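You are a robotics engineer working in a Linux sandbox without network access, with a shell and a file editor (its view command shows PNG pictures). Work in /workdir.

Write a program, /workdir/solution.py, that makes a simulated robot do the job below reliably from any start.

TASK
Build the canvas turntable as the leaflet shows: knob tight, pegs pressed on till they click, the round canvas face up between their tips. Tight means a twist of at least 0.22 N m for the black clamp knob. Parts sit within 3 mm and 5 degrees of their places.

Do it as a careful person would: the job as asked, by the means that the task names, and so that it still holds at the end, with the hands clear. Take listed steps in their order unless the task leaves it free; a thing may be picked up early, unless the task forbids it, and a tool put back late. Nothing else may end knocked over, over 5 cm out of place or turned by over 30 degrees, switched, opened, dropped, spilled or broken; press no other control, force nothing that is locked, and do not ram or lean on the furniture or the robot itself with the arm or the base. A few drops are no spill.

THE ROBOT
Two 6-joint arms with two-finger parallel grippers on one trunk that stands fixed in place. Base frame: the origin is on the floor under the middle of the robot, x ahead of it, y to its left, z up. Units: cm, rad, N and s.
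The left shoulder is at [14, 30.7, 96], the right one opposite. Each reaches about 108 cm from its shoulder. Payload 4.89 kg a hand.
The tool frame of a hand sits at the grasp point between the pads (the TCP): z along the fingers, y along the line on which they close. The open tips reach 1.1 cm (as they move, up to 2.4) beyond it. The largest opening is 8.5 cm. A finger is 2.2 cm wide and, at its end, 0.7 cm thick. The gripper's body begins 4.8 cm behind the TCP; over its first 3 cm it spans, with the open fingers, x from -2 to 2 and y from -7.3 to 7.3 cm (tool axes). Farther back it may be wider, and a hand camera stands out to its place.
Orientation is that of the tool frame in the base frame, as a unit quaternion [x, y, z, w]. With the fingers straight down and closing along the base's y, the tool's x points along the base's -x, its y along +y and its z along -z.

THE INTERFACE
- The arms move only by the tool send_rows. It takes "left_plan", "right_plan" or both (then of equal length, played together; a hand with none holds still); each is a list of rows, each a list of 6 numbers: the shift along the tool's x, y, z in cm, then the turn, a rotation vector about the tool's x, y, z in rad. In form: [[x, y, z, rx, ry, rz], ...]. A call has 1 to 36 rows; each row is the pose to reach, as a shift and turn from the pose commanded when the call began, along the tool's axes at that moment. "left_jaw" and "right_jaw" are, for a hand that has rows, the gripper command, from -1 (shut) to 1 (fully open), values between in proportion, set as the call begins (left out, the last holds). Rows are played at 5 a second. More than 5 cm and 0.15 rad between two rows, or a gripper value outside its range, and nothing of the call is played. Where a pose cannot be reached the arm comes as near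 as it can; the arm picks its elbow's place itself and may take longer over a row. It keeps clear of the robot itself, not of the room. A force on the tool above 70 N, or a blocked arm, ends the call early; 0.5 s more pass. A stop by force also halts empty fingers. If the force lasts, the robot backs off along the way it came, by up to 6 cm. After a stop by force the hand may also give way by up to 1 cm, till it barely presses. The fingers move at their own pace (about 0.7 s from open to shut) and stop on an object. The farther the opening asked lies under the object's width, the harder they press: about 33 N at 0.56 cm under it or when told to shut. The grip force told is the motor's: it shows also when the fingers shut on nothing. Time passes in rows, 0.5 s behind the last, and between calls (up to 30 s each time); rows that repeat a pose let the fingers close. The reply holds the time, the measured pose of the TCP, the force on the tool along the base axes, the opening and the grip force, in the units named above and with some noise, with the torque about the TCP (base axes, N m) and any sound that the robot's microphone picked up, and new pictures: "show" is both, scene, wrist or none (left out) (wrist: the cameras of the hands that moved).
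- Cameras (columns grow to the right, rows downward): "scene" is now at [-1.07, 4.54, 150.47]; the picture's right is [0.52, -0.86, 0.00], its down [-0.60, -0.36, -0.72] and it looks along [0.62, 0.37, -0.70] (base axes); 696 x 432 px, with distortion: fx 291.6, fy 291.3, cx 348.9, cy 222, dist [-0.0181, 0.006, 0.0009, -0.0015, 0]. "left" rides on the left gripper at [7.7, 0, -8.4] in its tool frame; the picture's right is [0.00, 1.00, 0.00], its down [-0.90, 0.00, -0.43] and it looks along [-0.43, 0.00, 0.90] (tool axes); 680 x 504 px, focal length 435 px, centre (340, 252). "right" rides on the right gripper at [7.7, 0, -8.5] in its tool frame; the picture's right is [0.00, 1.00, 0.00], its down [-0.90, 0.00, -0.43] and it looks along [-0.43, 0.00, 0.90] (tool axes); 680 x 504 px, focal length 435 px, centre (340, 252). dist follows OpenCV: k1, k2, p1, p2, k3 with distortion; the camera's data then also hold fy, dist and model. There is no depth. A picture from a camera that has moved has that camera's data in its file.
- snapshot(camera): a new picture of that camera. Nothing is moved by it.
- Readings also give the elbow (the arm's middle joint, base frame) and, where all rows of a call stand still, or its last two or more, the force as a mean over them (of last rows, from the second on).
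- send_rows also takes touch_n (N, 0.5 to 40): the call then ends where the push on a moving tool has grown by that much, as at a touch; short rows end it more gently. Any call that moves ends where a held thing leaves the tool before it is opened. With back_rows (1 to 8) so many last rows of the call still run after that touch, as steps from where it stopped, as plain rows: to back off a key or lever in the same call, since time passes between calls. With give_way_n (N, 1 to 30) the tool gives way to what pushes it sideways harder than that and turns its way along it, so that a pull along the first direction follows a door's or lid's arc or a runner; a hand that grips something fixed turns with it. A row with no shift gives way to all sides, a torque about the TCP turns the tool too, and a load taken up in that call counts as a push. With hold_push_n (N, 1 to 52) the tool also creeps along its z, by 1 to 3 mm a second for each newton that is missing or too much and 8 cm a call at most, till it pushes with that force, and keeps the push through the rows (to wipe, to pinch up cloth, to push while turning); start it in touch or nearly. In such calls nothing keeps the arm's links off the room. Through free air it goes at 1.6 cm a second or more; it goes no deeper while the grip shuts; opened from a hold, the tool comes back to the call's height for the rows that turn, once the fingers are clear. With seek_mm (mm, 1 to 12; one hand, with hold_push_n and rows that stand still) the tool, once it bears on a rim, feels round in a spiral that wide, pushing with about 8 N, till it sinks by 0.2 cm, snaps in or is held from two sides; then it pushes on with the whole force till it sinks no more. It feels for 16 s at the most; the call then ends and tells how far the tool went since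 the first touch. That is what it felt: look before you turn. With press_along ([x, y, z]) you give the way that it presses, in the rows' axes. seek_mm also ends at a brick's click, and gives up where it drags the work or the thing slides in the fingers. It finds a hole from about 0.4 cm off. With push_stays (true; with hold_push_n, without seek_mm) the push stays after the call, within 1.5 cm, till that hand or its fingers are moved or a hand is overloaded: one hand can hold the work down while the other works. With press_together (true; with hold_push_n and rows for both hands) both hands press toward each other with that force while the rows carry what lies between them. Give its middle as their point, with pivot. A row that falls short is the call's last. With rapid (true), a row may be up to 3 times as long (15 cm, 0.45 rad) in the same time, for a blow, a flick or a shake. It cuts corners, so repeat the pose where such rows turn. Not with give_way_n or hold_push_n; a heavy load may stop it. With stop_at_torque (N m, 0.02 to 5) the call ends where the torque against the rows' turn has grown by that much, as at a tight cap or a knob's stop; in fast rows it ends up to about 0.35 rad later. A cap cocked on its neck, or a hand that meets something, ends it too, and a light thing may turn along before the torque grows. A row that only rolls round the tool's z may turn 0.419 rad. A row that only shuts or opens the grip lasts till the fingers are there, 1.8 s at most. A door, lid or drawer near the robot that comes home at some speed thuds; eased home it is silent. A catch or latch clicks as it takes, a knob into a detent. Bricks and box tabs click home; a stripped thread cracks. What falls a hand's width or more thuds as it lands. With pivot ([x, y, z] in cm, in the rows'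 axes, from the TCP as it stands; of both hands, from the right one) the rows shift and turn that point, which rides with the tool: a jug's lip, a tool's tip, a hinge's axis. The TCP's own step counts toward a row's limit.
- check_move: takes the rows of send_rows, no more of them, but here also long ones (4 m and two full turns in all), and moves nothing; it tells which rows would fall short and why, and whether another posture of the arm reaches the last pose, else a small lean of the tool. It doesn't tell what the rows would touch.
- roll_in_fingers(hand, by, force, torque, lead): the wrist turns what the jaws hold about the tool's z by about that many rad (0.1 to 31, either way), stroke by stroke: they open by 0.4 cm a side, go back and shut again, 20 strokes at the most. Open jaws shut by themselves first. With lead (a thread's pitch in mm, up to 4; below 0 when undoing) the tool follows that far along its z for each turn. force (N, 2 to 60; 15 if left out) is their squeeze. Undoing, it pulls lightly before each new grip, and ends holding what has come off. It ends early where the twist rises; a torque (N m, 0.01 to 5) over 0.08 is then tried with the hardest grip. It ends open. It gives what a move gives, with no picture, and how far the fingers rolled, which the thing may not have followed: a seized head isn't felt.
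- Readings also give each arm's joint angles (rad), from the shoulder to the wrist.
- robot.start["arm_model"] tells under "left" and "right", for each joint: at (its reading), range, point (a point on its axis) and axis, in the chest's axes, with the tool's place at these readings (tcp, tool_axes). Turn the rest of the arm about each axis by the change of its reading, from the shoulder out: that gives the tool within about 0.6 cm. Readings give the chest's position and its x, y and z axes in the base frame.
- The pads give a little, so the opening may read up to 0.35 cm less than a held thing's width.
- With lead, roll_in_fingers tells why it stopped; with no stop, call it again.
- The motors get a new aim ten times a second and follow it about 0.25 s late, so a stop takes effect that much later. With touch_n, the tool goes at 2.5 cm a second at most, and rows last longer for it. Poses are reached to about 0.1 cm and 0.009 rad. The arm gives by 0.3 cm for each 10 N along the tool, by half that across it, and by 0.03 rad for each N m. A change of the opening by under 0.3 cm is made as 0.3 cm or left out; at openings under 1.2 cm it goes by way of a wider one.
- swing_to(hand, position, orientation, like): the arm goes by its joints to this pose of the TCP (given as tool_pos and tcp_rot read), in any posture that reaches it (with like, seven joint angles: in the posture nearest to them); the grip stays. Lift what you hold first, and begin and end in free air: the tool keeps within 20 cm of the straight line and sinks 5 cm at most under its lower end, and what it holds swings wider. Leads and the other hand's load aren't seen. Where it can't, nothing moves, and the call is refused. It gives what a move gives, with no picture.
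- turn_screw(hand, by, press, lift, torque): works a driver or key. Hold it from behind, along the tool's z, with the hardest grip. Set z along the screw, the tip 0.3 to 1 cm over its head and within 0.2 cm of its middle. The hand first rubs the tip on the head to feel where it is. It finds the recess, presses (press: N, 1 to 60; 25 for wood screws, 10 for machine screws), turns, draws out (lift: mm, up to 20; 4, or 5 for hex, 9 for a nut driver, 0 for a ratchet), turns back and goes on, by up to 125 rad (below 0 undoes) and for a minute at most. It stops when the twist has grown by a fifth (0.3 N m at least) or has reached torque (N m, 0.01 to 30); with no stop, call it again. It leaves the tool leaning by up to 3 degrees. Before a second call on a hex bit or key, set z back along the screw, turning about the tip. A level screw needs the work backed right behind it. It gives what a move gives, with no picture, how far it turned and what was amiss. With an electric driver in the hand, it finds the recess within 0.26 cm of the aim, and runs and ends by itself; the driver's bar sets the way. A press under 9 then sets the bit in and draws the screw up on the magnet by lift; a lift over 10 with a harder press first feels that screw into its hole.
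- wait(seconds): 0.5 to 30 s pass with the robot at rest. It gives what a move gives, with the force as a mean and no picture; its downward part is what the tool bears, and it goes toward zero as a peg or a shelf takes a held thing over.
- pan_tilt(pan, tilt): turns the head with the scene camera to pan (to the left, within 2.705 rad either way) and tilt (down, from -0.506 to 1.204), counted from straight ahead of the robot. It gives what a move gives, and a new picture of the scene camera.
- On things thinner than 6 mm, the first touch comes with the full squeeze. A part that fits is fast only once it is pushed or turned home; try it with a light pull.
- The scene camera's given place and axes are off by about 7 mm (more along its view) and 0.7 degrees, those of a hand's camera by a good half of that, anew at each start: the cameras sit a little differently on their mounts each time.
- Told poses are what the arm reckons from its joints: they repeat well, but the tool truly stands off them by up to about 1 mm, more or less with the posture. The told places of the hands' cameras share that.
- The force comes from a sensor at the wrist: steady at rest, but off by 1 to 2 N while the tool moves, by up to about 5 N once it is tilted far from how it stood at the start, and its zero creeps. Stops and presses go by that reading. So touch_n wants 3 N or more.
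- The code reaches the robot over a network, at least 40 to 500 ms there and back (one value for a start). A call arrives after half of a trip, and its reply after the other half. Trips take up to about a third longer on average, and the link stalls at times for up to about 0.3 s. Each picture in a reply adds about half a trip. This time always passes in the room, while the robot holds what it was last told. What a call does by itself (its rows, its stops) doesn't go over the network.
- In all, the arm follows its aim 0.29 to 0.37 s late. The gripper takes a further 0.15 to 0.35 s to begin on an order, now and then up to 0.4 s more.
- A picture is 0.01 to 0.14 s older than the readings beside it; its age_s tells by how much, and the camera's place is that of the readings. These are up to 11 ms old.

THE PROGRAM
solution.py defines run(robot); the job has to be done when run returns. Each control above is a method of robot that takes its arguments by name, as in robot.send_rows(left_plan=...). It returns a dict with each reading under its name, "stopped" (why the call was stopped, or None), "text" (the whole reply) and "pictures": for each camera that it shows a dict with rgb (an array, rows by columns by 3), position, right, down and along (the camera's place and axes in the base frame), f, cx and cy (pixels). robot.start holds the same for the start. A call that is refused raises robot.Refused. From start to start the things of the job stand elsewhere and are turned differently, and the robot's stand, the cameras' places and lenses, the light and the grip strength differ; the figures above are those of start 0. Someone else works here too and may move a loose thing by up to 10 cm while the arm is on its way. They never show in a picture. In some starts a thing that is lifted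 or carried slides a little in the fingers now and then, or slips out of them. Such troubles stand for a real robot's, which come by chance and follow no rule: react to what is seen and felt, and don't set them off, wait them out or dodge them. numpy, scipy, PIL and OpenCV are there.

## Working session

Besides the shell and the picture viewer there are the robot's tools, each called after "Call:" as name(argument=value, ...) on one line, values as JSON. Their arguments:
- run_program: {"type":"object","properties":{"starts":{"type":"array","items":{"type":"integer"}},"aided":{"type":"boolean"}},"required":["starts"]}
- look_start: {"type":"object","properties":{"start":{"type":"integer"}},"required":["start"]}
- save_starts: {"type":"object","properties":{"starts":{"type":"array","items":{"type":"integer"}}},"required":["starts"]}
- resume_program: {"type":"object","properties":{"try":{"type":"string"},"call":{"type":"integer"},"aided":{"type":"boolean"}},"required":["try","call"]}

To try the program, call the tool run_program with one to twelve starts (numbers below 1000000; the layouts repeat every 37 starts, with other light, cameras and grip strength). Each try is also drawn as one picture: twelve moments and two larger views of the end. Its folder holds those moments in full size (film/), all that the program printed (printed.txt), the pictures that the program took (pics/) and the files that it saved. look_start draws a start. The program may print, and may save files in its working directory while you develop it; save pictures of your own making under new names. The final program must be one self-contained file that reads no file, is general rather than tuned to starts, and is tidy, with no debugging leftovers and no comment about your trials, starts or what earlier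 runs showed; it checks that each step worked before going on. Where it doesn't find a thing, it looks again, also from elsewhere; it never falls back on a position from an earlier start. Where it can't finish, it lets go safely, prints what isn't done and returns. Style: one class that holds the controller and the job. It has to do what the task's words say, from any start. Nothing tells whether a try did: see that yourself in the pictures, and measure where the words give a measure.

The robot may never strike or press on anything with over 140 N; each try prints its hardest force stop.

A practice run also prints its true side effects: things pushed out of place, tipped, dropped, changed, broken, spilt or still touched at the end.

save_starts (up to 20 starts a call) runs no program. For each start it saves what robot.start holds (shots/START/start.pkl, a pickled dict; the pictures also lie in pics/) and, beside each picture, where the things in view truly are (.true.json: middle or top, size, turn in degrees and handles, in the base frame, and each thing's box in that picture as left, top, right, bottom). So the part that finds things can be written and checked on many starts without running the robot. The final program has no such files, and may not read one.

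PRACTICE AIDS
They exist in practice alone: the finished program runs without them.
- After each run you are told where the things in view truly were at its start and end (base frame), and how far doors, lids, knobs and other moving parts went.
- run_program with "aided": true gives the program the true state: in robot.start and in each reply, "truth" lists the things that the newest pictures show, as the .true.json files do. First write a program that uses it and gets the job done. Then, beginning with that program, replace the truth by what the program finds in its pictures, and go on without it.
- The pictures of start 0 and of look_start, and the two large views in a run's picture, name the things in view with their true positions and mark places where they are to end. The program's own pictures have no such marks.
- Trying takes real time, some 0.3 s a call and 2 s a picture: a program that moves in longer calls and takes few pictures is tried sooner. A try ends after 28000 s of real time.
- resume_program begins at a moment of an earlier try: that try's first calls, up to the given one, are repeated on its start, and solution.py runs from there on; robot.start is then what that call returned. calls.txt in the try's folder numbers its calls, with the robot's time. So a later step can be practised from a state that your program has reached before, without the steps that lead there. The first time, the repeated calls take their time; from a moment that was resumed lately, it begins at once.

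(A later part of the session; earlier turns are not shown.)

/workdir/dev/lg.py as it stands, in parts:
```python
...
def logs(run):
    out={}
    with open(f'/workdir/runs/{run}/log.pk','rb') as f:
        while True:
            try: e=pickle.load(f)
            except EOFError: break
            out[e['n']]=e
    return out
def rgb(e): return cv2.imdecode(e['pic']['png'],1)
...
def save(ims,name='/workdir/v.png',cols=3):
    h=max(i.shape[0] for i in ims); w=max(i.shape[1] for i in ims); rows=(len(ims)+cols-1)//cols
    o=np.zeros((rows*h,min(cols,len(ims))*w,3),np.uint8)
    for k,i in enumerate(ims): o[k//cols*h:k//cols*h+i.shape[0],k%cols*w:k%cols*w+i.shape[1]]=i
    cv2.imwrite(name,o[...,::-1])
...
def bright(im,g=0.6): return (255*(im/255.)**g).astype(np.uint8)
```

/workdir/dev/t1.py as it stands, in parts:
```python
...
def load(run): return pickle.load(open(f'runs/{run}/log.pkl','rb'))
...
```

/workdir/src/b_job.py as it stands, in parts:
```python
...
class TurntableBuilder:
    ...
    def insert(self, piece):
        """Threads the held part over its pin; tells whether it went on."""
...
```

```bash
cd /workdir && cat src/a_vision.py
```

```text
"""Builds the canvas turntable with the left hand; the right hand only steadies the platter.

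Lengths are in cm, angles in rad, forces in N.  A pose is a 4 x 4 matrix.  Every part is found by
its colour and measured by fitting the edges of its model to a picture of the left hand's camera.
"""
from types import SimpleNamespace

import cv2
import numpy as np
from scipy.ndimage import map_coordinates, maximum_filter
from scipy.optimize import least_squares
from scipy.spatial.transform import Rotation

# ---------------------------------------------------------------------------------------- geometry

UP = np.array([0.0, 0.0, 1.0])
CAMERA_PLACE = np.array([7.7, 0.0, -8.4])
CAMERA_AXES = Rotation.from_euler("YZ", [-0.4458, np.pi / 2]).as_matrix()


def pose_of(position=(0, 0, 0), axes=np.eye(3)):
    pose = np.eye(4)
    pose[:3, :3], pose[:3, 3] = axes, position
    return pose


def turn(vector):
    return Rotation.from_rotvec(vector).as_matrix()


def upright(position, yaw=0.0):
    return pose_of(position, turn(yaw * UP))


def carry(pose, points):
    return np.asarray(points) @ pose[:3, :3].T + pose[:3, 3]


def unit(angle):
    return np.array([np.cos(angle), np.sin(angle), 0.0])


def wrap(angle, period=2 * np.pi):
    return (angle + period / 2) % period - period / 2


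def yaw_of(pose):
    return np.arctan2(pose[1, 0], pose[0, 0])


def tilt_of(pose):
    return np.arccos(np.clip(pose[2, 2], -1, 1))


def gap(a, b):
    """Level distance of two points."""
    return np.hypot(a[0] - b[0], a[1] - b[1])


def fingers_down(heading, lean=0.0):
    """Tool axes with the camera facing `heading` and the fingers leaning that way by `lean`."""
    return turn(heading * UP) @ turn([0, -lean, 0]) @ np.diag([-1.0, 1.0, -1.0])


def finger_reach(opening):
    """How far the fingertips stand beyond the TCP."""
    return 2.4 - 5.7 * (1 - np.sqrt(1 - ((opening / 2 - 0.55) / 5.7) ** 2))


def raised(pose, height):
    return pose_of(pose[:3, 3] + height * UP, pose[:3, :3])


def stretch(start, goal, step=4.0, swing=0.0):
    """Poses along the line from start to goal, which first turn by `swing` about the vertical."""
    shift, axes = goal[:3, 3] - start[:3, 3], start[:3, :3]
    rest = Rotation.from_matrix((turn(swing * UP) @ axes).T @ goal[:3, :3]).as_rotvec()
    count = np.ceil(max(np.linalg.norm(shift) / step, (abs(swing) + np.linalg.norm(rest)) / 0.135))
    return [pose_of(start[:3, 3] + s * shift, turn(s * swing * UP) @ axes @ turn(s * rest))
            for s in np.arange(1, count + 1) / max(count, 1)]


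def viewpoint(point, heading, height, ahead, lean=0.0):
    """The tool pose that puts the camera `height` above a point and `ahead` behind it."""
    axes = fingers_down(heading, lean)
    return pose_of(point + height * UP - ahead * unit(heading) - axes @ CAMERA_PLACE, axes)


# ------------------------------------------------------------------------------------------ models


def model(posts=(), rings=(), slabs=()):
    """Upright cylinders (x, y, r, z0, z1), level circles (x, y, r, z), boxes (yaw, low, high)."""
    return SimpleNamespace(posts=list(posts), rings=list(rings), slabs=list(slabs))


def joined(*pieces):
    """One model of several, each given as (model, height, radius, bearing)."""
    whole = model()
    for piece, z, radius, yaw in pieces:
        pose, shift = upright(radius * unit(yaw), yaw), np.array([radius, 0, z])
        for x, y, r, z0, z1 in piece.posts:
            whole.posts.append((*carry(pose, [x, y, 0])[:2], r, z0 + z, z1 + z))
        for x, y, r, z0 in piece.rings:
            whole.rings.append((*carry(pose, [x, y, 0])[:2], r, z0 + z))
        whole.slabs += [(yaw, low + shift, high + shift) for _, low, high in piece.slabs]
    return whole


def finger_model(opening):
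    """Rough boxes round the fingers and their links, in the tool's frame."""
    half, tip = opening / 2, finger_reach(opening)
    boxes = [(1.2, half - 0.08, half + 0.9, 0.05), (1.2, half, half + 1.6, -1.0),
             (1.7, half + 0.2, half + 2.8, -3.0), (2.0, half + 0.2, 7.5, -4.6)]
    return model(slabs=[(yaw, np.array([-x, y0, -9.0]), np.array([x, y1, tip + end]))
                        for x, y0, y1, end in boxes for yaw in (0, np.pi)])


TABLE, BOARD = 74.0, 74.9
ROWS = np.pi / 4 + np.pi / 2 * np.arange(4)
PINS = [radius * unit(row)[:2] for row in ROWS for radius in (3.8, 5.8)]
ARM_RADIUS, STUD_RADIUS = 4.8, 8.3


def part(shape, rest, face, colour, width=0.0, grip=0.0, seat=0.0, pin=0.0):
    """A model with its origin at the middle of its underside, and what the job needs to know.

    rest: its height as laid out; face: (inner radius, outer radius, height) of the face it is known
    by; colour: ranges of hue, chroma and lightness of that face; width, grip: the opening and the
    fingertips' height when it is held; seat, pin: its height on the turntable, and the top of the
    pin that it goes over.
    """
    return SimpleNamespace(shape=shape, rest=rest, face=face, colour=colour, width=width,
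                           grip=grip, seat=seat, pin=pin)


ANY = (-9, 9)
PARTS = {
    "foot": part(model([(0, 0, 7.5, 0, 1.2), (0, 0, 0.6, 3.0, 6.25)], [(0, 0, 0.44, 6.4)]),
                 TABLE, (2.5, 7.5, 1.2), ((2.9, 4.1), (0.1, 9), ANY)),
    "washer": part(model([(0, 0, 1.78, 0, 0.4)], [(0, 0, 0.7, 0.4)]),
                   75.7, (0.9, 1.8, 0.4), ((0.77, 1.05), (0.45, 9), ANY), 3.6, -0.05, 77.0, 80.4),
    "bearing": part(model([(0, 0, 1.58, 0, 1.0)], [(0, 0, r, 1.0) for r in (0.68, 0.91, 1.37)]),
                    BOARD, (0.95, 1.6, 1.0), ((-0.45, 0.5), (0.1, 9), ANY), 3.2, 0.2, 77.4, 80.4),
    "platter": part(model([(0, 0, 6.98, 2.2, 2.8), (0, 0, 1.3, 2.8, 4.68), (0, 0, 0.39, 4.7, 5.95)]
                          + [(x, y, 0.29, 2.8, 3.88) for x, y in PINS]),
                    75.7, (1.5, 7.0, 2.8), (ANY, (0, 0.14), (-0.6, 9)), 2.6, 3.05, 78.4, 80.4),
    "arm": part(model([(3.5, 0, 0.3, 0.8, 1.7)], [(x, 0, 0.33, 0.8) for x in (-1, 1)],
                      [(0, np.array([-3.2, -1.1, 0]), np.array([5.0, 1.1, 0.8]))]),
                75.7, (0, 1.1, 0.8), ((4.6, 5.45), (0.3, 9), ANY), 2.2, 0.08, 81.2, 82.4),
    "ring": part(model([(0, 0, 2.89, 0, 1.2)], [(0, 0, 1.36, 1.2)]),
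                 BOARD, (1.6, 2.9, 1.2), ((1.06, 1.4), (0.55, 9), ANY), 5.8, 0.2, 82.0, 83.1),
    "knob": part(model([(0, 0, 2.05, 0.56, 1.8)], [(0, 0, 0.41, 1.8)]),
                 BOARD, (0.6, 2.08, 1.8), (ANY, (0, 0.16), (-9, -0.55)), 4.1, 0.5, 84.0, 84.5),
    "peg": part(model([(0, 0, 1.2, 0, 3.7)], [(0, 0, 0.3, 4.7)]),
                BOARD, (0, 1.2, 3.7), ((0.45, 0.88), (0.55, 9), ANY), 2.4, 1.0, 82.0, 83.0),
    "canvas": part(model([(0, 0, 7.6, 0, 1.6)]),
                   78.9, (0, 7.6, 1.6), (ANY, (0, 0.12), (-0.6, 9)), 1.6, 0.0, 85.7, 86.7),
}


def hidden(shape, points, eye, margin=-0.04):
    """Which of the points the model hides from the eye, all in the model's frame."""
    rays = eye - points + 1e-9
    result = np.zeros(len(points), bool)
    for x, y, r, z0, z1 in shape.posts:
        ends = (np.array([[z0 - margin], [z1 + margin]]) - points[:, 2]) / rays[:, 2]
        near, far = np.maximum(ends.min(0), 0), np.minimum(ends.max(0), 1)
        off, level = points[:, :2] - (x, y), rays[:, :2]
        along = np.clip(-(off * level).sum(1) / (level * level).sum(1), near, far)
        result |= (far > near) & (np.hypot(*(off + along[:, None] * level).T) < r + margin)
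    for yaw, low, high in shape.slabs:
        axes = turn(yaw * UP)
        ends = (np.array([low - margin, high + margin])[:, None] - points @ axes) / (rays @ axes)
        result |= np.maximum(ends.min(0).max(1), 0) < np.minimum(ends.max(0).min(1), 1)
    return result


def outline(shape, eye, spacing):
    """Points and directions along those edges of the model that the eye can see."""
    circles, lines, points, ways = list(shape.rings), [], [], []
    for x, y, r, z0, z1 in shape.posts:
        circles += [(x, y, r, z0), (x, y, r, z1)]
        distance = gap(eye, (x, y))
        if distance > 1.5 * r:
            for side in (-1, 1):
                angle = np.arctan2(eye[1] - y, eye[0] - x) + side * np.arccos(r / distance)
                foot = np.array([x, y, 0]) + r * unit(angle)
                lines.append((foot + z0 * UP, foot + z1 * UP))
    for yaw, low, high in shape.slabs:
        corners = [turn(yaw * UP) @ [a[0], b[1], 0]
                   for a, b in ((low, low), (high, low), (high, high), (low, high))]
        lines += [(corners[i - 1] + z * UP, corners[i] + z * UP)
                  for i in range(4) for z in (low[2], high[2])]
    for x, y, r, z in circles:
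        angles = np.linspace(0, 2 * np.pi, int(np.clip(6.3 * r / spacing, 14, 90)), endpoint=False)
        c, s = np.cos(angles), np.sin(angles)
        points.append(np.c_[x + r * c, y + r * s, z + 0 * c])
        ways.append(np.c_[-s, c, 0 * c])
    for a, b in lines:
        length = np.linalg.norm(b - a)
        seen = np.linalg.norm(np.cross(b - a, eye - a)) / np.linalg.norm(eye - a)
        count = int(min(seen / spacing, 30))
        points.append(a + np.outer((np.arange(count) + 0.5) / max(count, 1), b - a))
        ways.append(np.tile((b - a) / length, (count, 1)))
    points, ways = np.vstack(points), np.vstack(ways)
    shown = ~hidden(shape, points, eye)
    return points[shown], ways[shown]


# ------------------------------------------------------------------------------------------ vision


def told_camera(picture):
    axes = np.c_[picture["right"], picture["down"], picture["along"]]
    return pose_of(picture["position"], Rotation.from_matrix(axes).as_matrix())


def view_of(picture, bracket, mount, opening):
    """A picture with its colours and edges worked out.

    bracket: the camera's told pose on the tool; mount: its true pose, seen from the told one.
    """
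    told = told_camera(picture)
    tool = told @ np.linalg.inv(bracket)
    smooth = cv2.GaussianBlur(picture["rgb"].astype(np.float32), (0, 0), 0.8)
    logs = np.log(smooth + 8)
    tone = np.dstack([logs[..., 0] - logs[..., 1], logs[..., 1] - logs[..., 2], logs.mean(2)])
    grey = (np.abs(tone[..., :2]).max(2) < 0.17) & (tone[..., 2] > 4.2) & (smooth.max(2) < 245)
    if grey.mean() > 0.02:
        tone -= np.median(tone[grey], 0)
    else:
        tone -= (0, 0.04, np.median(tone[..., 2]))
    colour = np.dstack([np.arctan2(tone[..., 1], tone[..., 0]),
                        np.hypot(tone[..., 0], tone[..., 1]), tone[..., 2]])
    slopes = slopes_of(24 * np.sqrt(smooth + 4))
    noise = max(np.median(np.sqrt((slopes ** 2).sum((2, 3)))), 0.8)
    return SimpleNamespace(told=told, camera=told @ mount, tool=tool, f=picture["f"],
                           centre=np.array([picture["cx"], picture["cy"]]), smooth=smooth,
                           colour=colour, slopes=slopes, noise=noise, edges=edges_of(slopes, noise),
                           blockers=[(finger_model(opening), tool)])


def slopes_of(image):
    return np.stack([cv2.Sobel(image, cv2.CV_32F, 1, 0) / 8,
                     cv2.Sobel(image, cv2.CV_32F, 0, 1) / 8], -1)


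def edges_of(slopes, noise):
    """Edge strength (0 to 1) and doubled edge angle of each pixel, as a complex number."""
    doubled = ((slopes[..., 0] + 1j * slopes[..., 1]) ** 2).sum(2)
    return doubled / (np.abs(doubled) + (3 * noise) ** 2)


def project(view, points):
    local = (points - view.camera[:3, 3]) @ view.camera[:3, :3]
    return local[..., :2] / np.maximum(local[..., 2:], 0.1) * view.f + view.centre


def in_sight(view, points):
    """Which points lie in the picture and aren't behind the fingers or what they hold."""
    pixels = project(view, points)
    result = ((pixels > 3) & (pixels < np.array(view.edges.shape[::-1]) - 4)).all(1)
    for shape, pose in view.blockers:
        back = np.linalg.inv(pose)
        result &= ~hidden(shape, carry(back, points), carry(back, view.camera[:3, 3]), 0.04)
    return result


def painted(view, colour):
    """Which pixels have this colour."""
    (first, last), chroma, light = colour
    hue, strength, lightness = np.moveaxis(view.colour, 2, 0)
    return (((hue - first) % (2 * np.pi) < last - first) & (strength >= chroma[0])
            & (strength < chroma[1]) & (lightness > light[0]) & (lightness < light[1]))


def edge_samples(view, shape, pose):
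    """The model's visible edge points: pixels, normals, and the pixels' change with the pose."""
    eye = carry(np.linalg.inv(pose), view.camera[:3, 3])
    points, ways = outline(shape, eye, 3.5 * np.linalg.norm(eye) / view.f)
    points, ways = carry(pose, points), ways @ pose[:3, :3].T
    shown = in_sight(view, points)
    points, ways = points[shown], ways[shown]
    pixels = project(view, points)
    along = project(view, points + 0.01 * ways) - pixels
    normals = along[:, ::-1] * (1, -1) / (np.hypot(*along.T)[:, None] + 1e-12)
    moves = [axis + 0 * points for axis in pose[:3, :3].T]
    moves += [np.cross(axis, points - pose[:3, 3]) for axis in pose[:3, :3].T]
    change = np.stack([project(view, points + 1e-3 * move) - pixels for move in moves], -1) / 1e-3
    return pixels, normals, change


def nudged(pose, step):
    return pose @ pose_of(step[:3], turn(step[3:]))


def sweep(view, shape, pose, spans):
    """The pose on a grid within ±spans (the model's x, y, z and turns) whose edges match best."""
    pixels, normals, change = edge_samples(view, shape, pose)
    if len(pixels) < 15:
        return pose
    some = slice(None, None, 1 + len(pixels) // 260)
    pixels, normals, change = pixels[some], normals[some], change[some]
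    speed = np.sqrt((change ** 2).sum(1).mean(0))
    counts = np.ceil(np.asarray(spans) * speed / 1.5)
    while np.prod(2 * counts + 1) > 9000:
        counts = np.floor(counts * 0.9)
    ticks = [np.linspace(-span, span, 2 * int(n) + 1) * (n > 0) for span, n in zip(spans, counts)]
    steps = np.stack(np.meshgrid(*ticks), -1).reshape(-1, 6)
    moved = (pixels[..., None] + change @ steps.T + 0.5).astype(int)
    rows, columns = view.edges.shape
    found = view.edges[moved[:, 1].clip(0, rows - 1), moved[:, 0].clip(0, columns - 1)]
    score = ((normals[:, 0] - 1j * normals[:, 1]) ** 2 @ found).real
    return nudged(pose, steps[score.argmax()])


def edge_offsets(view, pixels, normals, reach):
    """How far along each normal the likeliest edge lies, and how clear it is (0 to 1)."""
    offsets = np.arange(-reach - 1, reach + 1.1, 0.5)
    spots = (pixels[:, None] + offsets[:, None] * normals[:, None]).astype(np.float32)
    slopes = [cv2.remap(np.ascontiguousarray(view.slopes[..., i]), spots[..., 0], spots[..., 1],
                        cv2.INTER_CUBIC) for i in (0, 1)]
    across = np.linalg.norm(slopes[0] * normals[:, :1, None] + slopes[1] * normals[:, 1:, None], axis=2)
    left, middle, right = across[:, :-2], across[:, 1:-1], across[:, 2:]
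    clear = middle ** 2 / (middle ** 2 + (3 * view.noise) ** 2) * (middle > left) * (middle >= right)
    best = (clear * middle ** 0.25 * np.exp(-0.5 * (offsets[1:-1] / reach) ** 2)).argmax(1)
    left, middle, right, clear = (a[np.arange(len(best)), best] for a in (left, middle, right, clear))
    between = 0.25 * (right - left) / np.maximum(2 * middle - left - right, 1e-6)
    return offsets[1:-1][best] + between.clip(-0.5, 0.5), clear


def fit(view, shape, pose, spread, reaches=(3, 2, 1.5, 1.5)):
    """Refines a pose, which may be off by about `spread`; gives it with the share of edges found."""
    spread, total, support = np.asarray(spread, float), np.zeros(6), 0.0
    for reach in reaches:
        pixels, normals, change = edge_samples(view, shape, pose)
        if len(pixels) < 15:
            return pose, 0.0
        offsets, clear = edge_offsets(view, pixels, normals, reach)
        rows = np.einsum("ni,nij->nj", normals, change) * spread
        step, misses = np.zeros(6), offsets
        for _ in range(5):
            weights = clear / (1 + (misses / (0.4 * reach)) ** 2) ** 2
            step = np.linalg.solve(rows.T @ (weights[:, None] * rows) + np.eye(6),
                                   rows.T @ (weights * offsets) - total)
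            misses = offsets - rows @ step
        pose, total = nudged(pose, step * spread), total + step
        support = np.mean(clear * np.exp(-0.5 * (misses / 0.9) ** 2))
    return pose, support


def face_colour(view, name, pose):
    """The share of a part's face that shows the part's colour, of what is in sight."""
    inner, outer, height = PARTS[name].face
    spots = np.array([(inner + share * (outer - inner)) * unit(angle) + height * UP
                      for share in (0.15, 0.35, 0.6) for angle in np.arange(0, 6.28, 0.3)])
    spots = carry(pose, spots)
    shown = in_sight(view, spots)
    if shown.mean() < 0.3:
        return 0.0
    columns, rows = project(view, spots[shown]).round().astype(int).T
    return painted(view, PARTS[name].colour)[rows, columns].mean()


def from_above(view, height, cell):
    """The picture laid flat on a level plane: the cells' places, and their pixels for cv2.remap."""
    eye = view.camera[:3, 3]
    drop = eye[2] - height
    middle = eye + 0.7 * drop * view.camera[:3, 2]
    ticks = np.arange(-0.9 * drop, 0.9 * drop, cell)
    places = np.dstack(np.broadcast_arrays(middle[0] + ticks, middle[1] + ticks[:, None], height))
    return places, project(view, places).astype(np.float32)


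def round_guesses(view, name, base):
    """Poses at which a circle of the part's size, filled with its colour, shows."""
    inner, outer, height = PARTS[name].face
    radius = 9 if outer < 2 else 14
    cell = outer / radius
    places, pixels = from_above(view, base + height, cell)
    blur = max(0.5 * cell * view.f / (view.camera[2, 3] - base), 0.3)
    flat = cv2.remap(cv2.GaussianBlur(view.smooth, (0, 0), blur), pixels, None, cv2.INTER_LINEAR,
                     borderMode=cv2.BORDER_REPLICATE)
    edges = edges_of(slopes_of(24 * np.sqrt(flat + 4)), view.noise)
    paint = cv2.remap(painted(view, PARTS[name].colour).astype(np.float32), pixels, None,
                      cv2.INTER_LINEAR)
    ticks = np.arange(-radius - 3, radius + 4)
    spots = ticks + 1j * ticks[:, None]
    rim = np.exp(-0.5 * (np.abs(spots) - radius) ** 2)
    rim = rim / rim.sum() * np.exp(2j * np.angle(spots))
    face = (np.abs(spots) >= inner / cell) & (np.abs(spots) < radius - 1)
    score = cv2.filter2D(edges.real, -1, rim.real) + cv2.filter2D(edges.imag, -1, rim.imag)
    score *= np.minimum(cv2.filter2D(paint, -1, face / face.sum()) / 0.6, 1)
    peaks = (score == maximum_filter(score, radius)) & (score > 0.2)
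    return [upright(place - height * UP) for place in places[peaks][np.argsort(-score[peaks])[:7]]]


def arm_guesses(view, base):
    """Poses, either way round, of the purple patches that have an arm's size."""
    places, pixels = from_above(view, base + 0.7, 0.1)
    paint = cv2.remap(painted(view, PARTS["arm"].colour).astype(np.uint8), pixels, None,
                      cv2.INTER_NEAREST)
    guesses = []
    for contour in cv2.findContours(paint, cv2.RETR_EXTERNAL, cv2.CHAIN_APPROX_SIMPLE)[0]:
        middle, sides, angle = cv2.minAreaRect(contour)
        if 72 < max(sides) < 96 and 17 < min(sides) < 36:
            yaw = np.radians(angle) + np.pi / 2 * (sides[1] > sides[0])
            middle = places[0, 0] + (0.1 * middle[0], 0.1 * middle[1], -0.7)
            guesses += [upright(middle - 0.9 * unit(way), way) for way in (yaw, yaw + np.pi)]
    return guesses


def detect(view, name, base, least=0.55):
    """The level parts of this kind at about this height, best first, each with its support."""
    shape, found = PARTS[name].shape, []
    for guess in arm_guesses(view, base) if name == "arm" else round_guesses(view, name, base):
        slack, twist = max(0.35, PARTS[name].face[1] / 12), 0.0
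        if name == "platter":
            guess = sweep(view, shape, guess, [slack, slack, 0, 0, 0, 0])
            guess, slack, twist = best_turn(view, shape, guess), 0.2, 0.04
        elif name == "arm":
            slack, twist = 0.5, 0.03
        pose = sweep(view, shape, guess, [slack, slack, 0, 0, 0, twist])
        pose, support = fit(view, shape, pose, [1, 1, 0.2, 0, 0, twist])
        if support > least and (name == "arm" or face_colour(view, name, pose) > 0.4):
            found.append((support, pose))
    distinct = []
    for support, pose in sorted(found, key=lambda entry: -entry[0]):
        if all(gap(pose[:3, 3], other[:3, 3]) > 2.1 for _, other in distinct):
            distinct.append((support, pose))
    return distinct


def match(view, shape, pose):
    """How well the picture's edges follow the model's, from -1 to 1."""
    pixels, normals, _ = edge_samples(view, shape, pose)
    if len(pixels) < 15:
        return -1.0
    columns, rows = pixels.round().astype(int).T
    return np.mean(((normals[:, 0] - 1j * normals[:, 1]) ** 2 * view.edges[rows, columns]).real)


def best_turn(view, shape, pose, period=np.pi / 2):
    """The pose turned about its own axis to where the model matches best."""
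    turned = [pose @ upright((0, 0, 0), yaw) for yaw in np.arange(0, period, 0.04)]
    return max(turned, key=lambda trial: match(view, shape, trial))
```

```bash
cd /workdir && sed -n 290,324p src/b_job.py; cat dev/lg.py dev/mkres.py; ls runs; ls dev
```

```text
            point[2] = 81.2 if self.has("platter") else 78.4
            if attempt in (2, 4):
                self.travel(viewpoint(point, heading + 0.3 * attempt - 0.9, 40, 2 * ahead - 1))
            else:
                self.travel(viewpoint(point, heading, height, ahead))
            if held and not self.held:
                return None
            view, before = self.look(), self.stand
            if held:
                self.measure_grip(view)
            if self.follow(view) or self.follow(view, wide=True):
                if (attempt not in (2, 4) and gap(before[:3, 3], self.stand[:3, 3]) < 1.5
                        and abs(wrap(yaw_of(before) - yaw_of(self.stand))) < 0.04):
                    return view
        raise RuntimeError("the turntable isn't to be seen at rest")

    def measure_grip(self, view):
        """Measures how the held part sits between the fingers; tells whether it is still there."""
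        held = self.held
        if not held:
            return False
        part, expected = PARTS[held.name], view.tool @ held.grip
        twist = 0.02 if held.name in ("arm", "platter") else 0.0
        free = [0.5, 0.2, 0.5, 0.01, 0.1, twist]
        if held.name == "canvas":
            pose = sweep(view, part.shape, expected, [1.0, 1.5, 0.1, 0, 0, 0])
            pose, support = fit(view, part.shape, pose, [1, 1, 0.1, 0.02, 0.02, 0])
        else:
            pose = sweep(view, part.shape, expected, [0.4, 0.2, 0, 0, 0, 0])
            pose, _ = fit(view, part.shape, pose, [0.5, 0.2, 0, 0, 0, twist])
            slid, support = fit(view, part.shape, pose, free)
            change = np.linalg.inv(pose) @ slid
            if abs(change[2, 3]) > 0.14 or tilt_of(change) > 0.045:
                pose = slid
            for tilts in ([0.0], np.linspace(-0.6, 0.6, 13)):
import pickle, sys, numpy as np, cv2
sys.path.insert(0,'/workdir')
def logs(run):
    out={}
    with open(f'/workdir/runs/{run}/log.pk','rb') as f:
        while True:
            try: e=pickle.load(f)
            except EOFError: break
            out[e['n']]=e
    return out
def rgb(e): return cv2.imdecode(e['pic']['png'],1)
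def crop(e,point,half,scale):
    p=e['pic']; R=np.c_[p['right'],p['down'],p['along']]; cam=np.eye(4); cam[:3,:3]=R; cam[:3,3]=p['position']; cam=cam@e['state']['mount']
    l=(np.array(point)-cam[:3,3])@cam[:3,:3]; u=l[:2]/l[2]*p['f']+(p['cx'],p['cy'])
    M=np.array([[scale,0,half*scale-u[0]*scale],[0,scale,half*scale-u[1]*scale]])
    return cv2.warpAffine(rgb(e),M,(2*half*scale,2*half*scale),flags=cv2.INTER_CUBIC)
def save(ims,name='/workdir/v.png',cols=3):
    h=max(i.shape[0] for i in ims); w=max(i.shape[1] for i in ims); rows=(len(ims)+cols-1)//cols
    o=np.zeros((rows*h,min(cols,len(ims))*w,3),np.uint8)
    for k,i in enumerate(ims): o[k//cols*h:k//cols*h+i.shape[0],k%cols*w:k%cols*w+i.shape[1]]=i
    cv2.imwrite(name,o[...,::-1])
import importlib.util
def module():
    src=open('/workdir/src/a_vision.py').read()+open('/workdir/src/b_job.py').read()
    import types; m=types.ModuleType('sol'); exec(compile(src,'sol','exec'),m.__dict__); return m
S=module()
np.set_printoptions(precision=2,suppress=True,linewidth=200)
def V(e):
    p=dict(e['pic']); p['rgb']=rgb(e); st=e['state']
    return S.view_of(p,st['bracket'],st['mount'],e['opening'])
def overlay(e,v,items,point,half,scale):
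    im=crop(e,point,half,scale); u=S.project(v,np.array(point,float))
    for shape,pose in items:
        px,nm,_=S.edge_samples(v,shape,pose)
        for p in (px-u+half)*scale: cv2.circle(im,(int(round(p[0])),int(round(p[1]))),1,(0,255,0),-1)
    return im
def bright(im,g=0.6): return (255*(im/255.)**g).astype(np.uint8)
"""usage: mkres.py RUN N body.py  -> builds solution.py that resumes with the builder state of look N (or stateN.pkl)"""
import sys, pickle, base64, os, subprocess
sys.path.insert(0,'/workdir/dev')
run,n,body=sys.argv[1],int(sys.argv[2]),sys.argv[3]
f=f'/workdir/runs/{run}/state{n}.pkl'
if os.path.exists(f): st=pickle.load(open(f,'rb'))
else:
    from lg import logs
    st=logs(run)[n]['state']
open('/tmp/extra.py','w').write(f'''
BLOB={base64.b64encode(pickle.dumps(st))!r}
{open(body).read()}
def run(robot):
    import base64
    try:
        p=Proxy(robot); p.n={n}
        b=TurntableBuilder.__new__(TurntableBuilder); b.__dict__.update(DEFAULTS); b.__dict__.update(pickle.loads(base64.b64decode(BLOB))); b.robot=p; STATE['b']=b
        b.take(p.wait(seconds=0.5)); body(b)
    except BaseException: say(traceback.format_exc()); print(traceback.format_exc()[-600:])
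''')
subprocess.run(['./mk.sh','dev','/tmp/extra.py'],cwd='/workdir')
002_start1
004_start0
005_start0
006_start0
007_start0
008_start0
009_start0
010_start0
011_start0
012_start38
012_start42
012_start47
012_start51
012_start58
012_start63
012_start68
012_start72
013_start38
013_start42
013_start47
013_start51
014_start39
014_start40
014_start41
014_start43
014_start44
014_start45
014_start46
014_start47
014_start48
014_start49
014_start50
014_start51
015_start51
base.py
cal0.py
col.py
e1.py
e2.py
e3.py
e4.py
e5.py
e6.py
e7.py
e8.py
fix0.npy
geo0.py
kin.py
lg.py
m2.py
mkres.py
mont.py
mounts.pkl
prof.py
t1.py
t2.py
t3.py
t4.py
t5.py
t6.py
t7.py
top.py
```

```bash
cd /workdir && for s in 45 39; do echo "--- $s"; awk '/===== peg/{n=NR} {a[NR]=$0} END{for(i=n;i<=NR&&i<n+48;i++)print a[i]}' runs/014_start$s/trace.txt | cut -c1-260; done
```

```text
--- 45
===== peg@309
#310 t678.7 travel<look_at_turntable<add_canvas n4  l[68.89, 50.2, 94.84] F[1.0, -0.6, 1.2] Mz-0.04 w3.73 j7 -0.187
#311 LOOK look_at_turntable<add_canvas
    follow (~) -> True sup [0.62] P[66.26 49.82 74.  ] yaw8.8 tilt0.0 true [([66.2, 49.7, 77.2], -24.0, 0)] [([66.2, 49.7, 81.4], -36.0, 0)]
#312 t681.9 travel<find<pick_canvas n9 {'left_jaw': 1.0} l[89.49, 36.16, 99.42] F[1.5, 0.0, 0.6] Mz-0.03 w8.51 j7 0.002
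#313 LOOK find<pick_canvas<add_canvas
    find (canvas) -> P[88.26 35.99 78.9 ] yaw0.0 tilt0.0 sup [0.13 0.14 0.2  0.86] ([88.2, 36.0, 79.7], -46.0, 0)
#314 t685.2 travel<pick_canvas<add_canvas n9 {'left_jaw': -0.15} l[62.15, 36.01, 103.78] F[1.7, -0.8, -0.1] Mz-0.03 w3.63 j7 -0.002
#315 t690.9 swing<pick_canvas<add_canvas n0 {'hand': 'left'} l[76.73, 26.67, 97.93] F[2.8, -3.3, 2.1] Mz0.5 w3.63 j7 -1.152
#316 t692.9 move<pick_canvas<add_canvas n6  l[79.1, 28.51, 82.91] F[2.5, -2.8, 2.8] Mz0.44 w3.63 j7 -1.175
#317 t695.4 move<pick_canvas<add_canvas n7 {'touch_n': 6} l[79.14, 28.49, 79.96] F[1.8, -2.7, 3.0] Mz0.36 w3.63 j7 -1.182
#318 LOOK pick_canvas<add_canvas
#319 t699.1 move<pick_canvas<add_canvas n12 {'touch_n': 6} l[82.98, 31.58, 79.89] F[2.4, -2.8, 2.4] Mz0.4 w3.63 j7 -1.223
#320 t701.0 set_opening<pick_canvas<add_canvas n1 {'left_jaw': -1.0} l[83.05, 31.6, 80.12] F[1.5, -2.3, 7.9] Mz0.4 w2.53 j7 -1.237
#321 t703.8 move<pick_canvas<add_canvas n10  l[82.93, 31.75, 83.01] F[2.5, -4.3, 1.6] Mz0.59 w1.56 j7 -1.543
#322 LOOK pick_canvas<add_canvas
    measure_grip (~) -> True sup [0.64] grip [0.01 0.81 6.5 ] tilt [ 0.2 -0.8] at [87.88 35.9  82.08] true ([88.0, 35.9, 82.8], -46.0, 2)
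    pick_canvas () -> True sup [0.2  0.86 0.75 0.64] 
#323 t709.7 add_canvas n23  l[60.01, 48.64, 96.13] F[3.6, -2.2, 0.9] Mz0.3 w1.56 j7 -1.585
#324 LOOK add_canvas
    measure_grip (~) -> True sup [0.67] grip [-0.7   0.84  7.  ] tilt [ 0.5 -0.8] at [66.68 50.48 95.17] true ([66.5, 49.7, 95.9], -77.0, 2)
#325 t712.2 move<add_canvas n6  l[59.63, 47.96, 90.65] F[3.4, -2.2, 0.7] Mz0.31 w1.56 j7 -1.569
#326 LOOK add_canvas
    measure_grip (~) -> True sup [0.58] grip [-0.    0.84  7.37] tilt [ 0.5 -0.8] at [66.79 49.21 89.76] true ([66.1, 49.0, 90.5], -77.0, 1)
#327 t714.3 move<add_canvas n4  l[59.08, 48.59, 88.22] F[4.3, -2.8, 1.7] Mz0.4 w1.56 j7 -1.56
#328 LOOK add_canvas
    measure_grip (~) -> True sup [0.66] grip [-0.7   0.81  6.99] tilt [ 0.7 -1. ] at [65.74 50.44 87.33] true ([65.5, 49.6, 88.0], -77.0, 2)
#329 t716.2 move<add_canvas n3  l[59.67, 47.95, 88.2] F[3.9, -1.2, 1.1] Mz0.16 w1.56 j7 -1.571
#330 t718.6 add_canvas n13 {'touch_n': 3} l[59.45, 48.05, 87.39] F[3.2, -2.0, 1.6] Mz0.35 w1.56 j7 -1.564 stopped in row 8 (left hand): the force on the tool changed by as much as was asked; the commanded pose now li
#331 t720.0 set_opening<release<add_canvas n1 {'left_jaw': -0.32} l[59.45, 48.05, 87.39] F[3.7, -1.9, 1.9] Mz0.27 w2.97 j7 -1.564
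#332 t722.7 move<add_canvas n9  l[53.5, 47.15, 87.56] F[4.5, -2.6, 2.0] Mz0.38 w2.97 j7 -1.567
#333 t724.7 move<fingers_down_again<add_canvas n6  l[53.52, 47.1, 99.95] F[4.0, -1.8, 1.8] Mz0.23 w2.97 j7 -1.567
#334 t728.7 swing<fingers_down_again<add_canvas n0 {'hand': 'left'} l[66.29, 49.82, 102.96] F[1.2, 0.1, 0.7] Mz-0.02 w2.97 j7 0.002
#335 t730.6 travel<seated<add_canvas n5  l[68.9, 50.18, 94.82] F[1.9, -0.5, -0.2] Mz-0.03 w2.97 j7 -0.192
#336 LOOK seated<add_canvas
    follow (~) -> False sup [0.35] P[66.26 49.82 74.  ] yaw8.8 tilt0.0 true [([66.2, 49.7, 77.2], -24.0, 0)] [([66.2, 49.7, 81.4], -36.0, 0)]
    follow (~) -> False sup [0.35 0.12 0.21 0.2 ] P[66.26 49.82 74.  ] yaw8.8 tilt0.0 true [([66.2, 49.7, 77.2], -24.0, 0)] [([66.2, 49.7, 81.4], -36.0, 0)]
    seated ((canvas 11.70 0.00 0.00)) -> False sup [0.35 0.12 0.21 0.2 ] [([65.9, 49.3, 86.8], -75.0, 6)]
===== canvas FAILED@336
#337 t739.8 travel<look_at_turntable<add_canvas n3  l[68.89, 50.18, 94.83] F[1.1, -0.5, -0.2] Mz-0.04 w2.97 j7 -0.192
#338 LOOK look_at_turntable<add_canvas
    follow (~) -> False sup [0.18] P[66.26 49.82 74.  ] yaw8.8 tilt0.0 true [([66.2, 49.7, 77.2], -24.0, 0)] [([66.2, 49.7, 81.4], -36.0, 0)]
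    follow (~) -> False sup [0.18 0.12 0.23 0.12] P[66.26 49.82 74.  ] yaw8.8 tilt0.0 true [([66.2, 49.7, 77.2], -24.0, 0)] [([66.2, 49.7, 81.4], -36.0, 0)]
#339 t748.9 travel<look_at_turntable<add_canvas n3  l[68.9, 50.18, 94.72] F[2.0, -0.4, 0.7] Mz-0.05 w2.97 j7 -0.188
#340 LOOK look_at_turntable<add_canvas
    follow (~) -> False sup [0.16] P[66.26 49.82 74.  ] yaw8.8 tilt0.0 true [([66.2, 49.7, 77.2], -24.0, 0)] [([66.2, 49.7, 81.4], -36.0, 0)]
    follow (~) -> False sup [0.15 0.12 0.18 0.08] P[66.26 49.82 74.  ] yaw8.8 tilt0.0 true [([66.2, 49.7, 77.2], -24.0, 0)] [([66.2, 49.7, 81.4], -36.0, 0)]
#341 t758.7 travel<look_at_turntable<add_canvas n7  l[64.86, 50.01, 112.83] F[1.2, -0.1, 0.2] Mz-0.05 w2.97 j7 -0.501
--- 39
===== peg@312
#313 t657.1 travel<look_at_turntable<add_canvas n4  l[62.01, 48.36, 94.72] F[-0.2, -0.1, 0.4] Mz0.0 w3.72 j7 -0.154
#314 LOOK look_at_turntable<add_canvas
    follow (~) -> True sup [0.62] P[59.36 47.89 74.  ] yaw11.6 tilt0.0 true [([59.4, 48.0, 77.2], -76.0, 0)] [([59.4, 48.0, 81.4], -34.0, 0)]
#315 t660.2 travel<find<pick_canvas n10 {'left_jaw': 1.0} l[89.67, 35.39, 99.49] F[0.0, 0.0, 0.0] Mz0.01 w8.52 j7 0.002
#316 LOOK find<pick_canvas<add_canvas
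    find (canvas) -> P[88.4  35.19 78.9 ] yaw0.0 tilt0.0 sup [0.14 0.13 0.11 0.88] ([88.4, 35.3, 79.7], -45.0, 0)
#317 t663.4 travel<pick_canvas<add_canvas n9 {'left_jaw': -0.15} l[62.42, 35.25, 104.04] F[0.0, -0.2, 1.0] Mz-0.01 w3.64 j7 -0.007
#318 t668.8 swing<pick_canvas<add_canvas n0 {'hand': 'left'} l[77.03, 25.76, 97.92] F[-3.2, -1.6, 1.0] Mz-0.16 w3.64 j7 -1.129
#319 t670.8 move<pick_canvas<add_canvas n6  l[79.36, 27.56, 82.96] F[-4.1, -1.7, 0.9] Mz-0.21 w3.64 j7 -1.154
#320 t673.0 move<pick_canvas<add_canvas n8 {'touch_n': 6} l[79.32, 27.65, 79.94] F[-3.7, -1.6, 1.3] Mz-0.2 w3.64 j7 -1.154
#321 LOOK pick_canvas<add_canvas
#322 t676.6 move<pick_canvas<add_canvas n13 {'touch_n': 6} l[83.48, 30.85, 80.07] F[-3.7, -2.0, 0.9] Mz-0.16 w3.64 j7 -1.21
#323 t678.5 set_opening<pick_canvas<add_canvas n1 {'left_jaw': -1.0} l[83.53, 30.86, 80.42] F[-1.6, -1.5, 7.3] Mz-0.28 w2.48 j7 -1.239
#324 t681.2 move<pick_canvas<add_canvas n10  l[83.16, 30.9, 82.89] F[-4.0, -1.8, 0.3] Mz-0.23 w1.56 j7 -1.536
#325 LOOK pick_canvas<add_canvas
    measure_grip (~) -> True sup [0.57] grip [-0.82  0.55  7.02] tilt [ 0.2 -1.9] at [87.7  36.01 81.93] true ([88.0, 35.3, 82.5], -45.0, 2)
    pick_canvas () -> True sup [0.11 0.88 0.78 0.57] 
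#326 t687.2 add_canvas n25  l[52.96, 45.72, 96.13] F[-3.7, -1.7, 0.3] Mz0.09 w1.56 j7 -1.581
#327 LOOK add_canvas
    measure_grip (~) -> True sup [0.6] grip [-0.82  0.56  7.01] tilt [ 0.3 -1.8] at [59.39 47.98 95.16] true ([59.3, 47.3, 95.8], -73.0, 3)
#328 t689.4 move<add_canvas n6  l[52.96, 45.67, 90.67] F[-3.6, -1.3, 1.8] Mz0.05 w1.56 j7 -1.574
#329 LOOK add_canvas
    measure_grip (~) -> True sup [0.59] grip [-0.82  0.56  7.01] tilt [ 0.3 -1.7] at [59.37 47.94 89.78] true ([59.3, 47.2, 90.4], -73.0, 2)
#330 t691.2 move<add_canvas n4  l[52.97, 45.57, 88.17] F[-3.8, -1.3, 1.2] Mz0.03 w1.56 j7 -1.574
#331 LOOK add_canvas
    measure_grip (~) -> True sup [0.59] grip [-0.82  0.57  7.01] tilt [ 0.2 -1.6] at [59.4  47.85 87.26] true ([59.3, 47.1, 87.9], -73.0, 2)
#332 t692.9 move<add_canvas n3  l[52.91, 45.65, 88.26] F[-3.8, -1.5, 1.2] Mz0.05 w1.56 j7 -1.583
#333 t694.6 add_canvas n13 {'touch_n': 3} l[52.69, 45.58, 87.49] F[-3.1, -1.0, 2.4] Mz0.05 w1.56 j7 -1.578 stopped in row 6 (left hand): the force on the tool changed by as much as was asked; the commanded pose now li
#334 t695.9 set_opening<release<add_canvas n1 {'left_jaw': -0.32} l[52.7, 45.58, 87.49] F[-3.5, -1.6, 2.4] Mz0.1 w2.95 j7 -1.578
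#335 t697.8 move<add_canvas n9  l[48.76, 44.7, 87.62] F[-3.2, -1.3, 1.6] Mz0.07 w2.95 j7 -1.583 left hand out of reach, approached as far as the arm can: row 6 (row 6: the arm would meet the robot's body; s
#336 t698.7 move<fingers_down_again<add_canvas n6  l[48.76, 44.73, 89.17] F[-3.5, -2.0, 1.7] Mz0.14 w2.95 j7 -1.581 left hand out of reach, approached as far as the arm can: row 1 (row 1: the arm would meet the robot's body; s
#337 t702.6 swing<fingers_down_again<add_canvas n0 {'hand': 'left'} l[59.42, 47.88, 103.03] F[-0.1, -0.2, 0.0] Mz-0.02 w2.95 j7 0.0
#338 t704.4 travel<seated<add_canvas n5  l[62.0, 48.43, 94.77] F[-0.1, 0.2, 0.8] Mz0.0 w2.95 j7 -0.157
#339 LOOK seated<add_canvas
    follow (~) -> False sup [0.11] P[59.36 47.89 74.  ] yaw11.6 tilt0.0 true [([59.4, 48.0, 77.2], -76.0, 0)] [([59.4, 48.0, 81.4], -8.0, 0)]
    follow (~) -> False sup [0.29 0.19 0.21 0.12] P[59.36 47.89 74.  ] yaw11.6 tilt0.0 true [([59.4, 48.0, 77.2], -76.0, 0)] [([59.4, 48.0, 81.4], -8.0, 0)]
    seated ((canvas 11.70 0.00 0.00)) -> False sup [0.29 0.19 0.21 0.12] [([59.7, 47.6, 87.1], -40.0, 19)]
===== canvas FAILED@339
#340 t713.5 travel<look_at_turntable<add_canvas n3  l[61.99, 48.43, 94.78] F[-0.4, 0.3, 0.4] Mz0.0 w2.95 j7 -0.147
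#341 LOOK look_at_turntable<add_canvas
    follow (~) -> False sup [0.14] P[59.36 47.89 74.  ] yaw11.6 tilt0.0 true [([59.4, 48.0, 77.2], -76.0, 0)] [([59.4, 48.0, 81.4], -8.0, 0)]
    follow (~) -> False sup [0.16 0.06 0.12 0.14] P[59.36 47.89 74.  ] yaw11.6 tilt0.0 true [([59.4, 48.0, 77.2], -76.0, 0)] [([59.4, 48.0, 81.4], -8.0, 0)]
#342 t722.7 travel<look_at_turntable<add_canvas n3  l[61.99, 48.43, 94.78] F[0.0, 0.3, 0.8] Mz0.0 w2.95 j7 -0.157
#343 LOOK look_at_turntable<add_canvas
    follow (~) -> False sup [0.14] P[59.36 47.89 74.  ] yaw11.6 tilt0.0 true [([59.4, 48.0, 77.2], -76.0, 0)] [([59.4, 48.0, 81.4], -8.0, 0)]
    follow (~) -> False sup [0.2  0.06 0.12 0.14] P[59.36 47.89 74.  ] yaw11.6 tilt0.0 true [([59.4, 48.0, 77.2], -76.0, 0)] [([59.4, 48.0, 81.4], -8.0, 0)]
#344 t732.8 travel<look_at_turntable<add_canvas n7  l[58.15, 47.86, 112.81] F[0.4, 0.2, 0.5] Mz-0.01 w2.95 j7 -0.463
```

```bash
cd /workdir && cat > /tmp/a.py <<'E'
import sys; sys.path.insert(0,'/workdir/dev')
from lg import *
L=logs('014_start45')
ims=[rgb(L[n]) for n in (318,322,326,328)]
save(ims,cols=2)
for n in (322,328): print([ (t['name'],t['centre'],t.get('tilt')) for t in L[n]['truth']])
E
python3 /tmp/a.py
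```

```text
[('turntable foot', [66.2, 49.7, 77.2], 0), ('ball bearing', [66.2, 49.7, 77.9], 0), ('aluminium platter', [66.2, 49.7, 81.4], 0), ('purple turntable arm', [70.8, 46.4, 82.1], 0), ('purple turntable arm', [69.6, 54.3, 82.1], 0), ('yellow clamp ring', [66.2, 49.8, 82.6], 0), ('round blank canvas', [88.0, 35.9, 82.8], 2), ('black clamp knob', [66.2, 49.7, 84.1], 0), ('orange canvas peg', [71.1, 56.4, 84.4], 0), ('orange canvas peg', [59.6, 54.6, 84.4], 1), ('orange canvas peg', [61.5, 43.0, 84.4], 1), ('orange canvas peg', [72.8, 44.9, 84.4], 2), ('canvas board', [82.8, 30.7, 76.4], 0), ('clean stir stick', [117.7, 31.3, 83.9], 13), ('clean stir stick', [118.1, 27.1, 83.9], 13), ('stick pot', [119.2, 29.3, 80.4], 0)]
[('turntable foot', [66.2, 49.7, 77.2], 0), ('ball bearing', [66.2, 49.7, 77.9], 0), ('aluminium platter', [66.2, 49.7, 81.4], 0), ('purple turntable arm', [70.8, 46.4, 82.1], 0), ('purple turntable arm', [61.7, 53.1, 82.1], 0), ('purple turntable arm', [62.9, 45.1, 82.1], 0), ('purple turntable arm', [69.6, 54.3, 82.1], 0), ('yellow clamp ring', [66.2, 49.8, 82.6], 0), ('round blank canvas', [65.5, 49.6, 88.0], 2), ('black clamp knob', [66.2, 49.7, 84.1], 0), ('orange canvas peg', [71.1, 56.4, 84.4], 0), ('orange canvas peg', [59.6, 54.6, 84.4], 1), ('orange canvas peg', [61.5, 43.0, 84.4], 1), ('orange canvas peg', [72.8, 44.9, 84.4], 2), ('arm board', [43.6, 70.5, 75.4], 0), ('canvas board', [82.8, 30.7, 76.4], 0)]
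```

View /workdir/v.png

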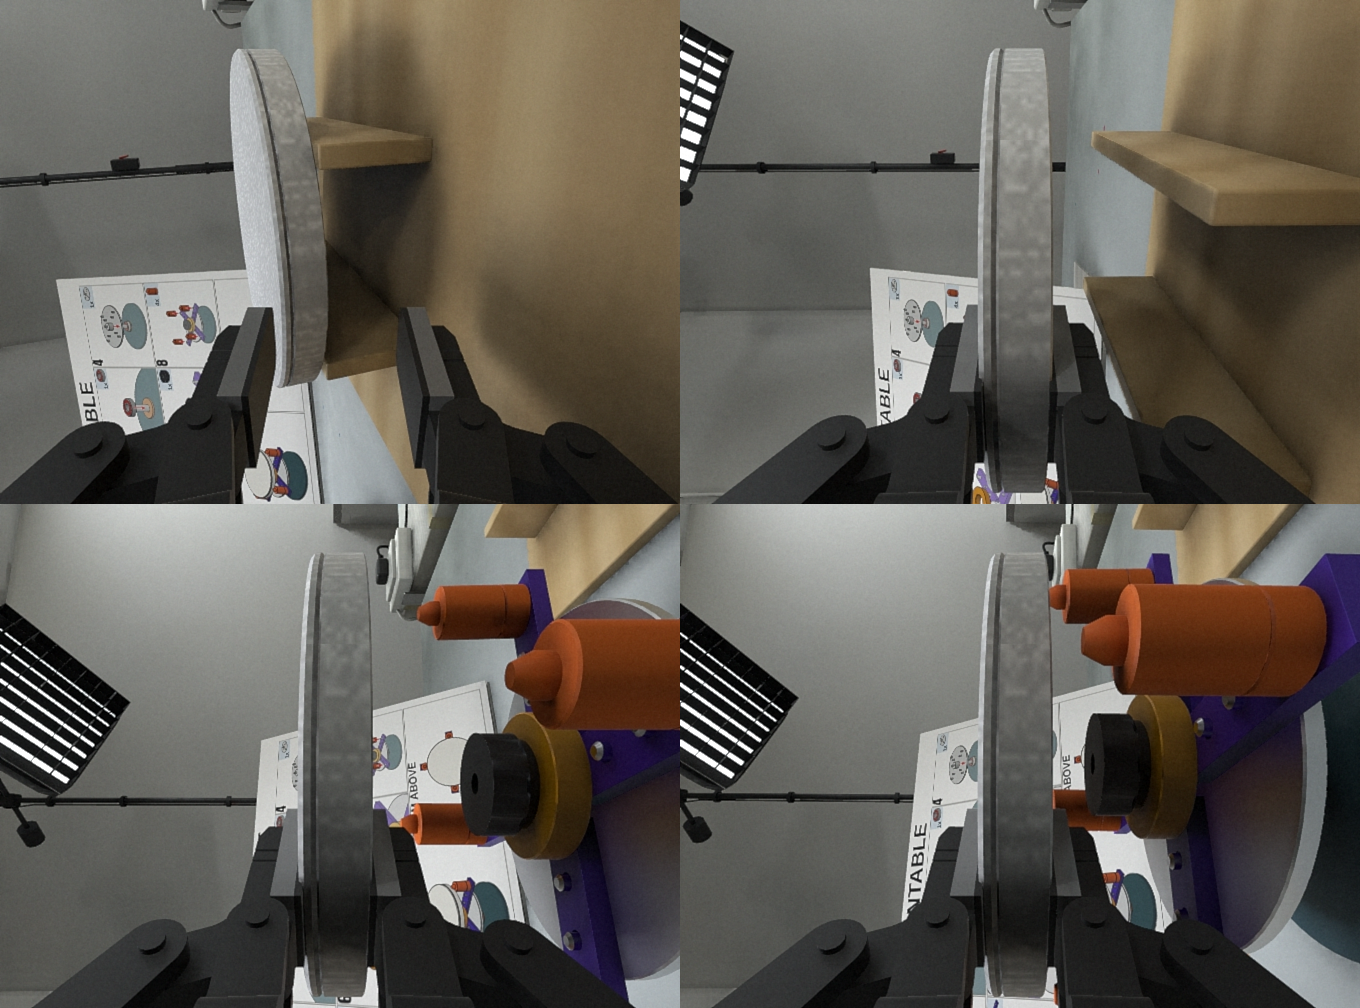

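```bash
cd /workdir && cat > /tmp/a.py <<'E'
import sys; sys.path.insert(0,'/workdir/dev')
from lg import *
ims=[]
for run in ('014_start45','014_start39','014_start40'):
    L=logs(run)
    ns=[n for n,e in L.items() if e['state']['held'] and e['state']['held'].name=='canvas']
    print(run,ns)
    e=L[ns[-1]]; im=bright(rgb(e))
    for r0 in (10,200,404):
        ims.append(cv2.resize(im[r0:r0+100,280:400],None,fx=4,fy=4,interpolation=cv2.INTER_CUBIC))
save(ims,cols=3)
E
python3 /tmp/a.py; python3 - <<'E'
import json,glob
f=glob.glob('/workdir/shots/0/pics/*scene*.true.json') or glob.glob('/workdir/shots/0/*/*.true.json')
for t in json.load(open(f[0])):
    if 'canvas' in t['name']: print(t)
E
```

```text
014_start45 [322, 324, 326, 328]
014_start39 [325, 327, 329, 331]
014_start40 [336, 338, 340, 342]Traceback (most recent call last):
  File "<stdin>", line 4, in <module>
TypeError: string indices must be integers, not 'str'
```

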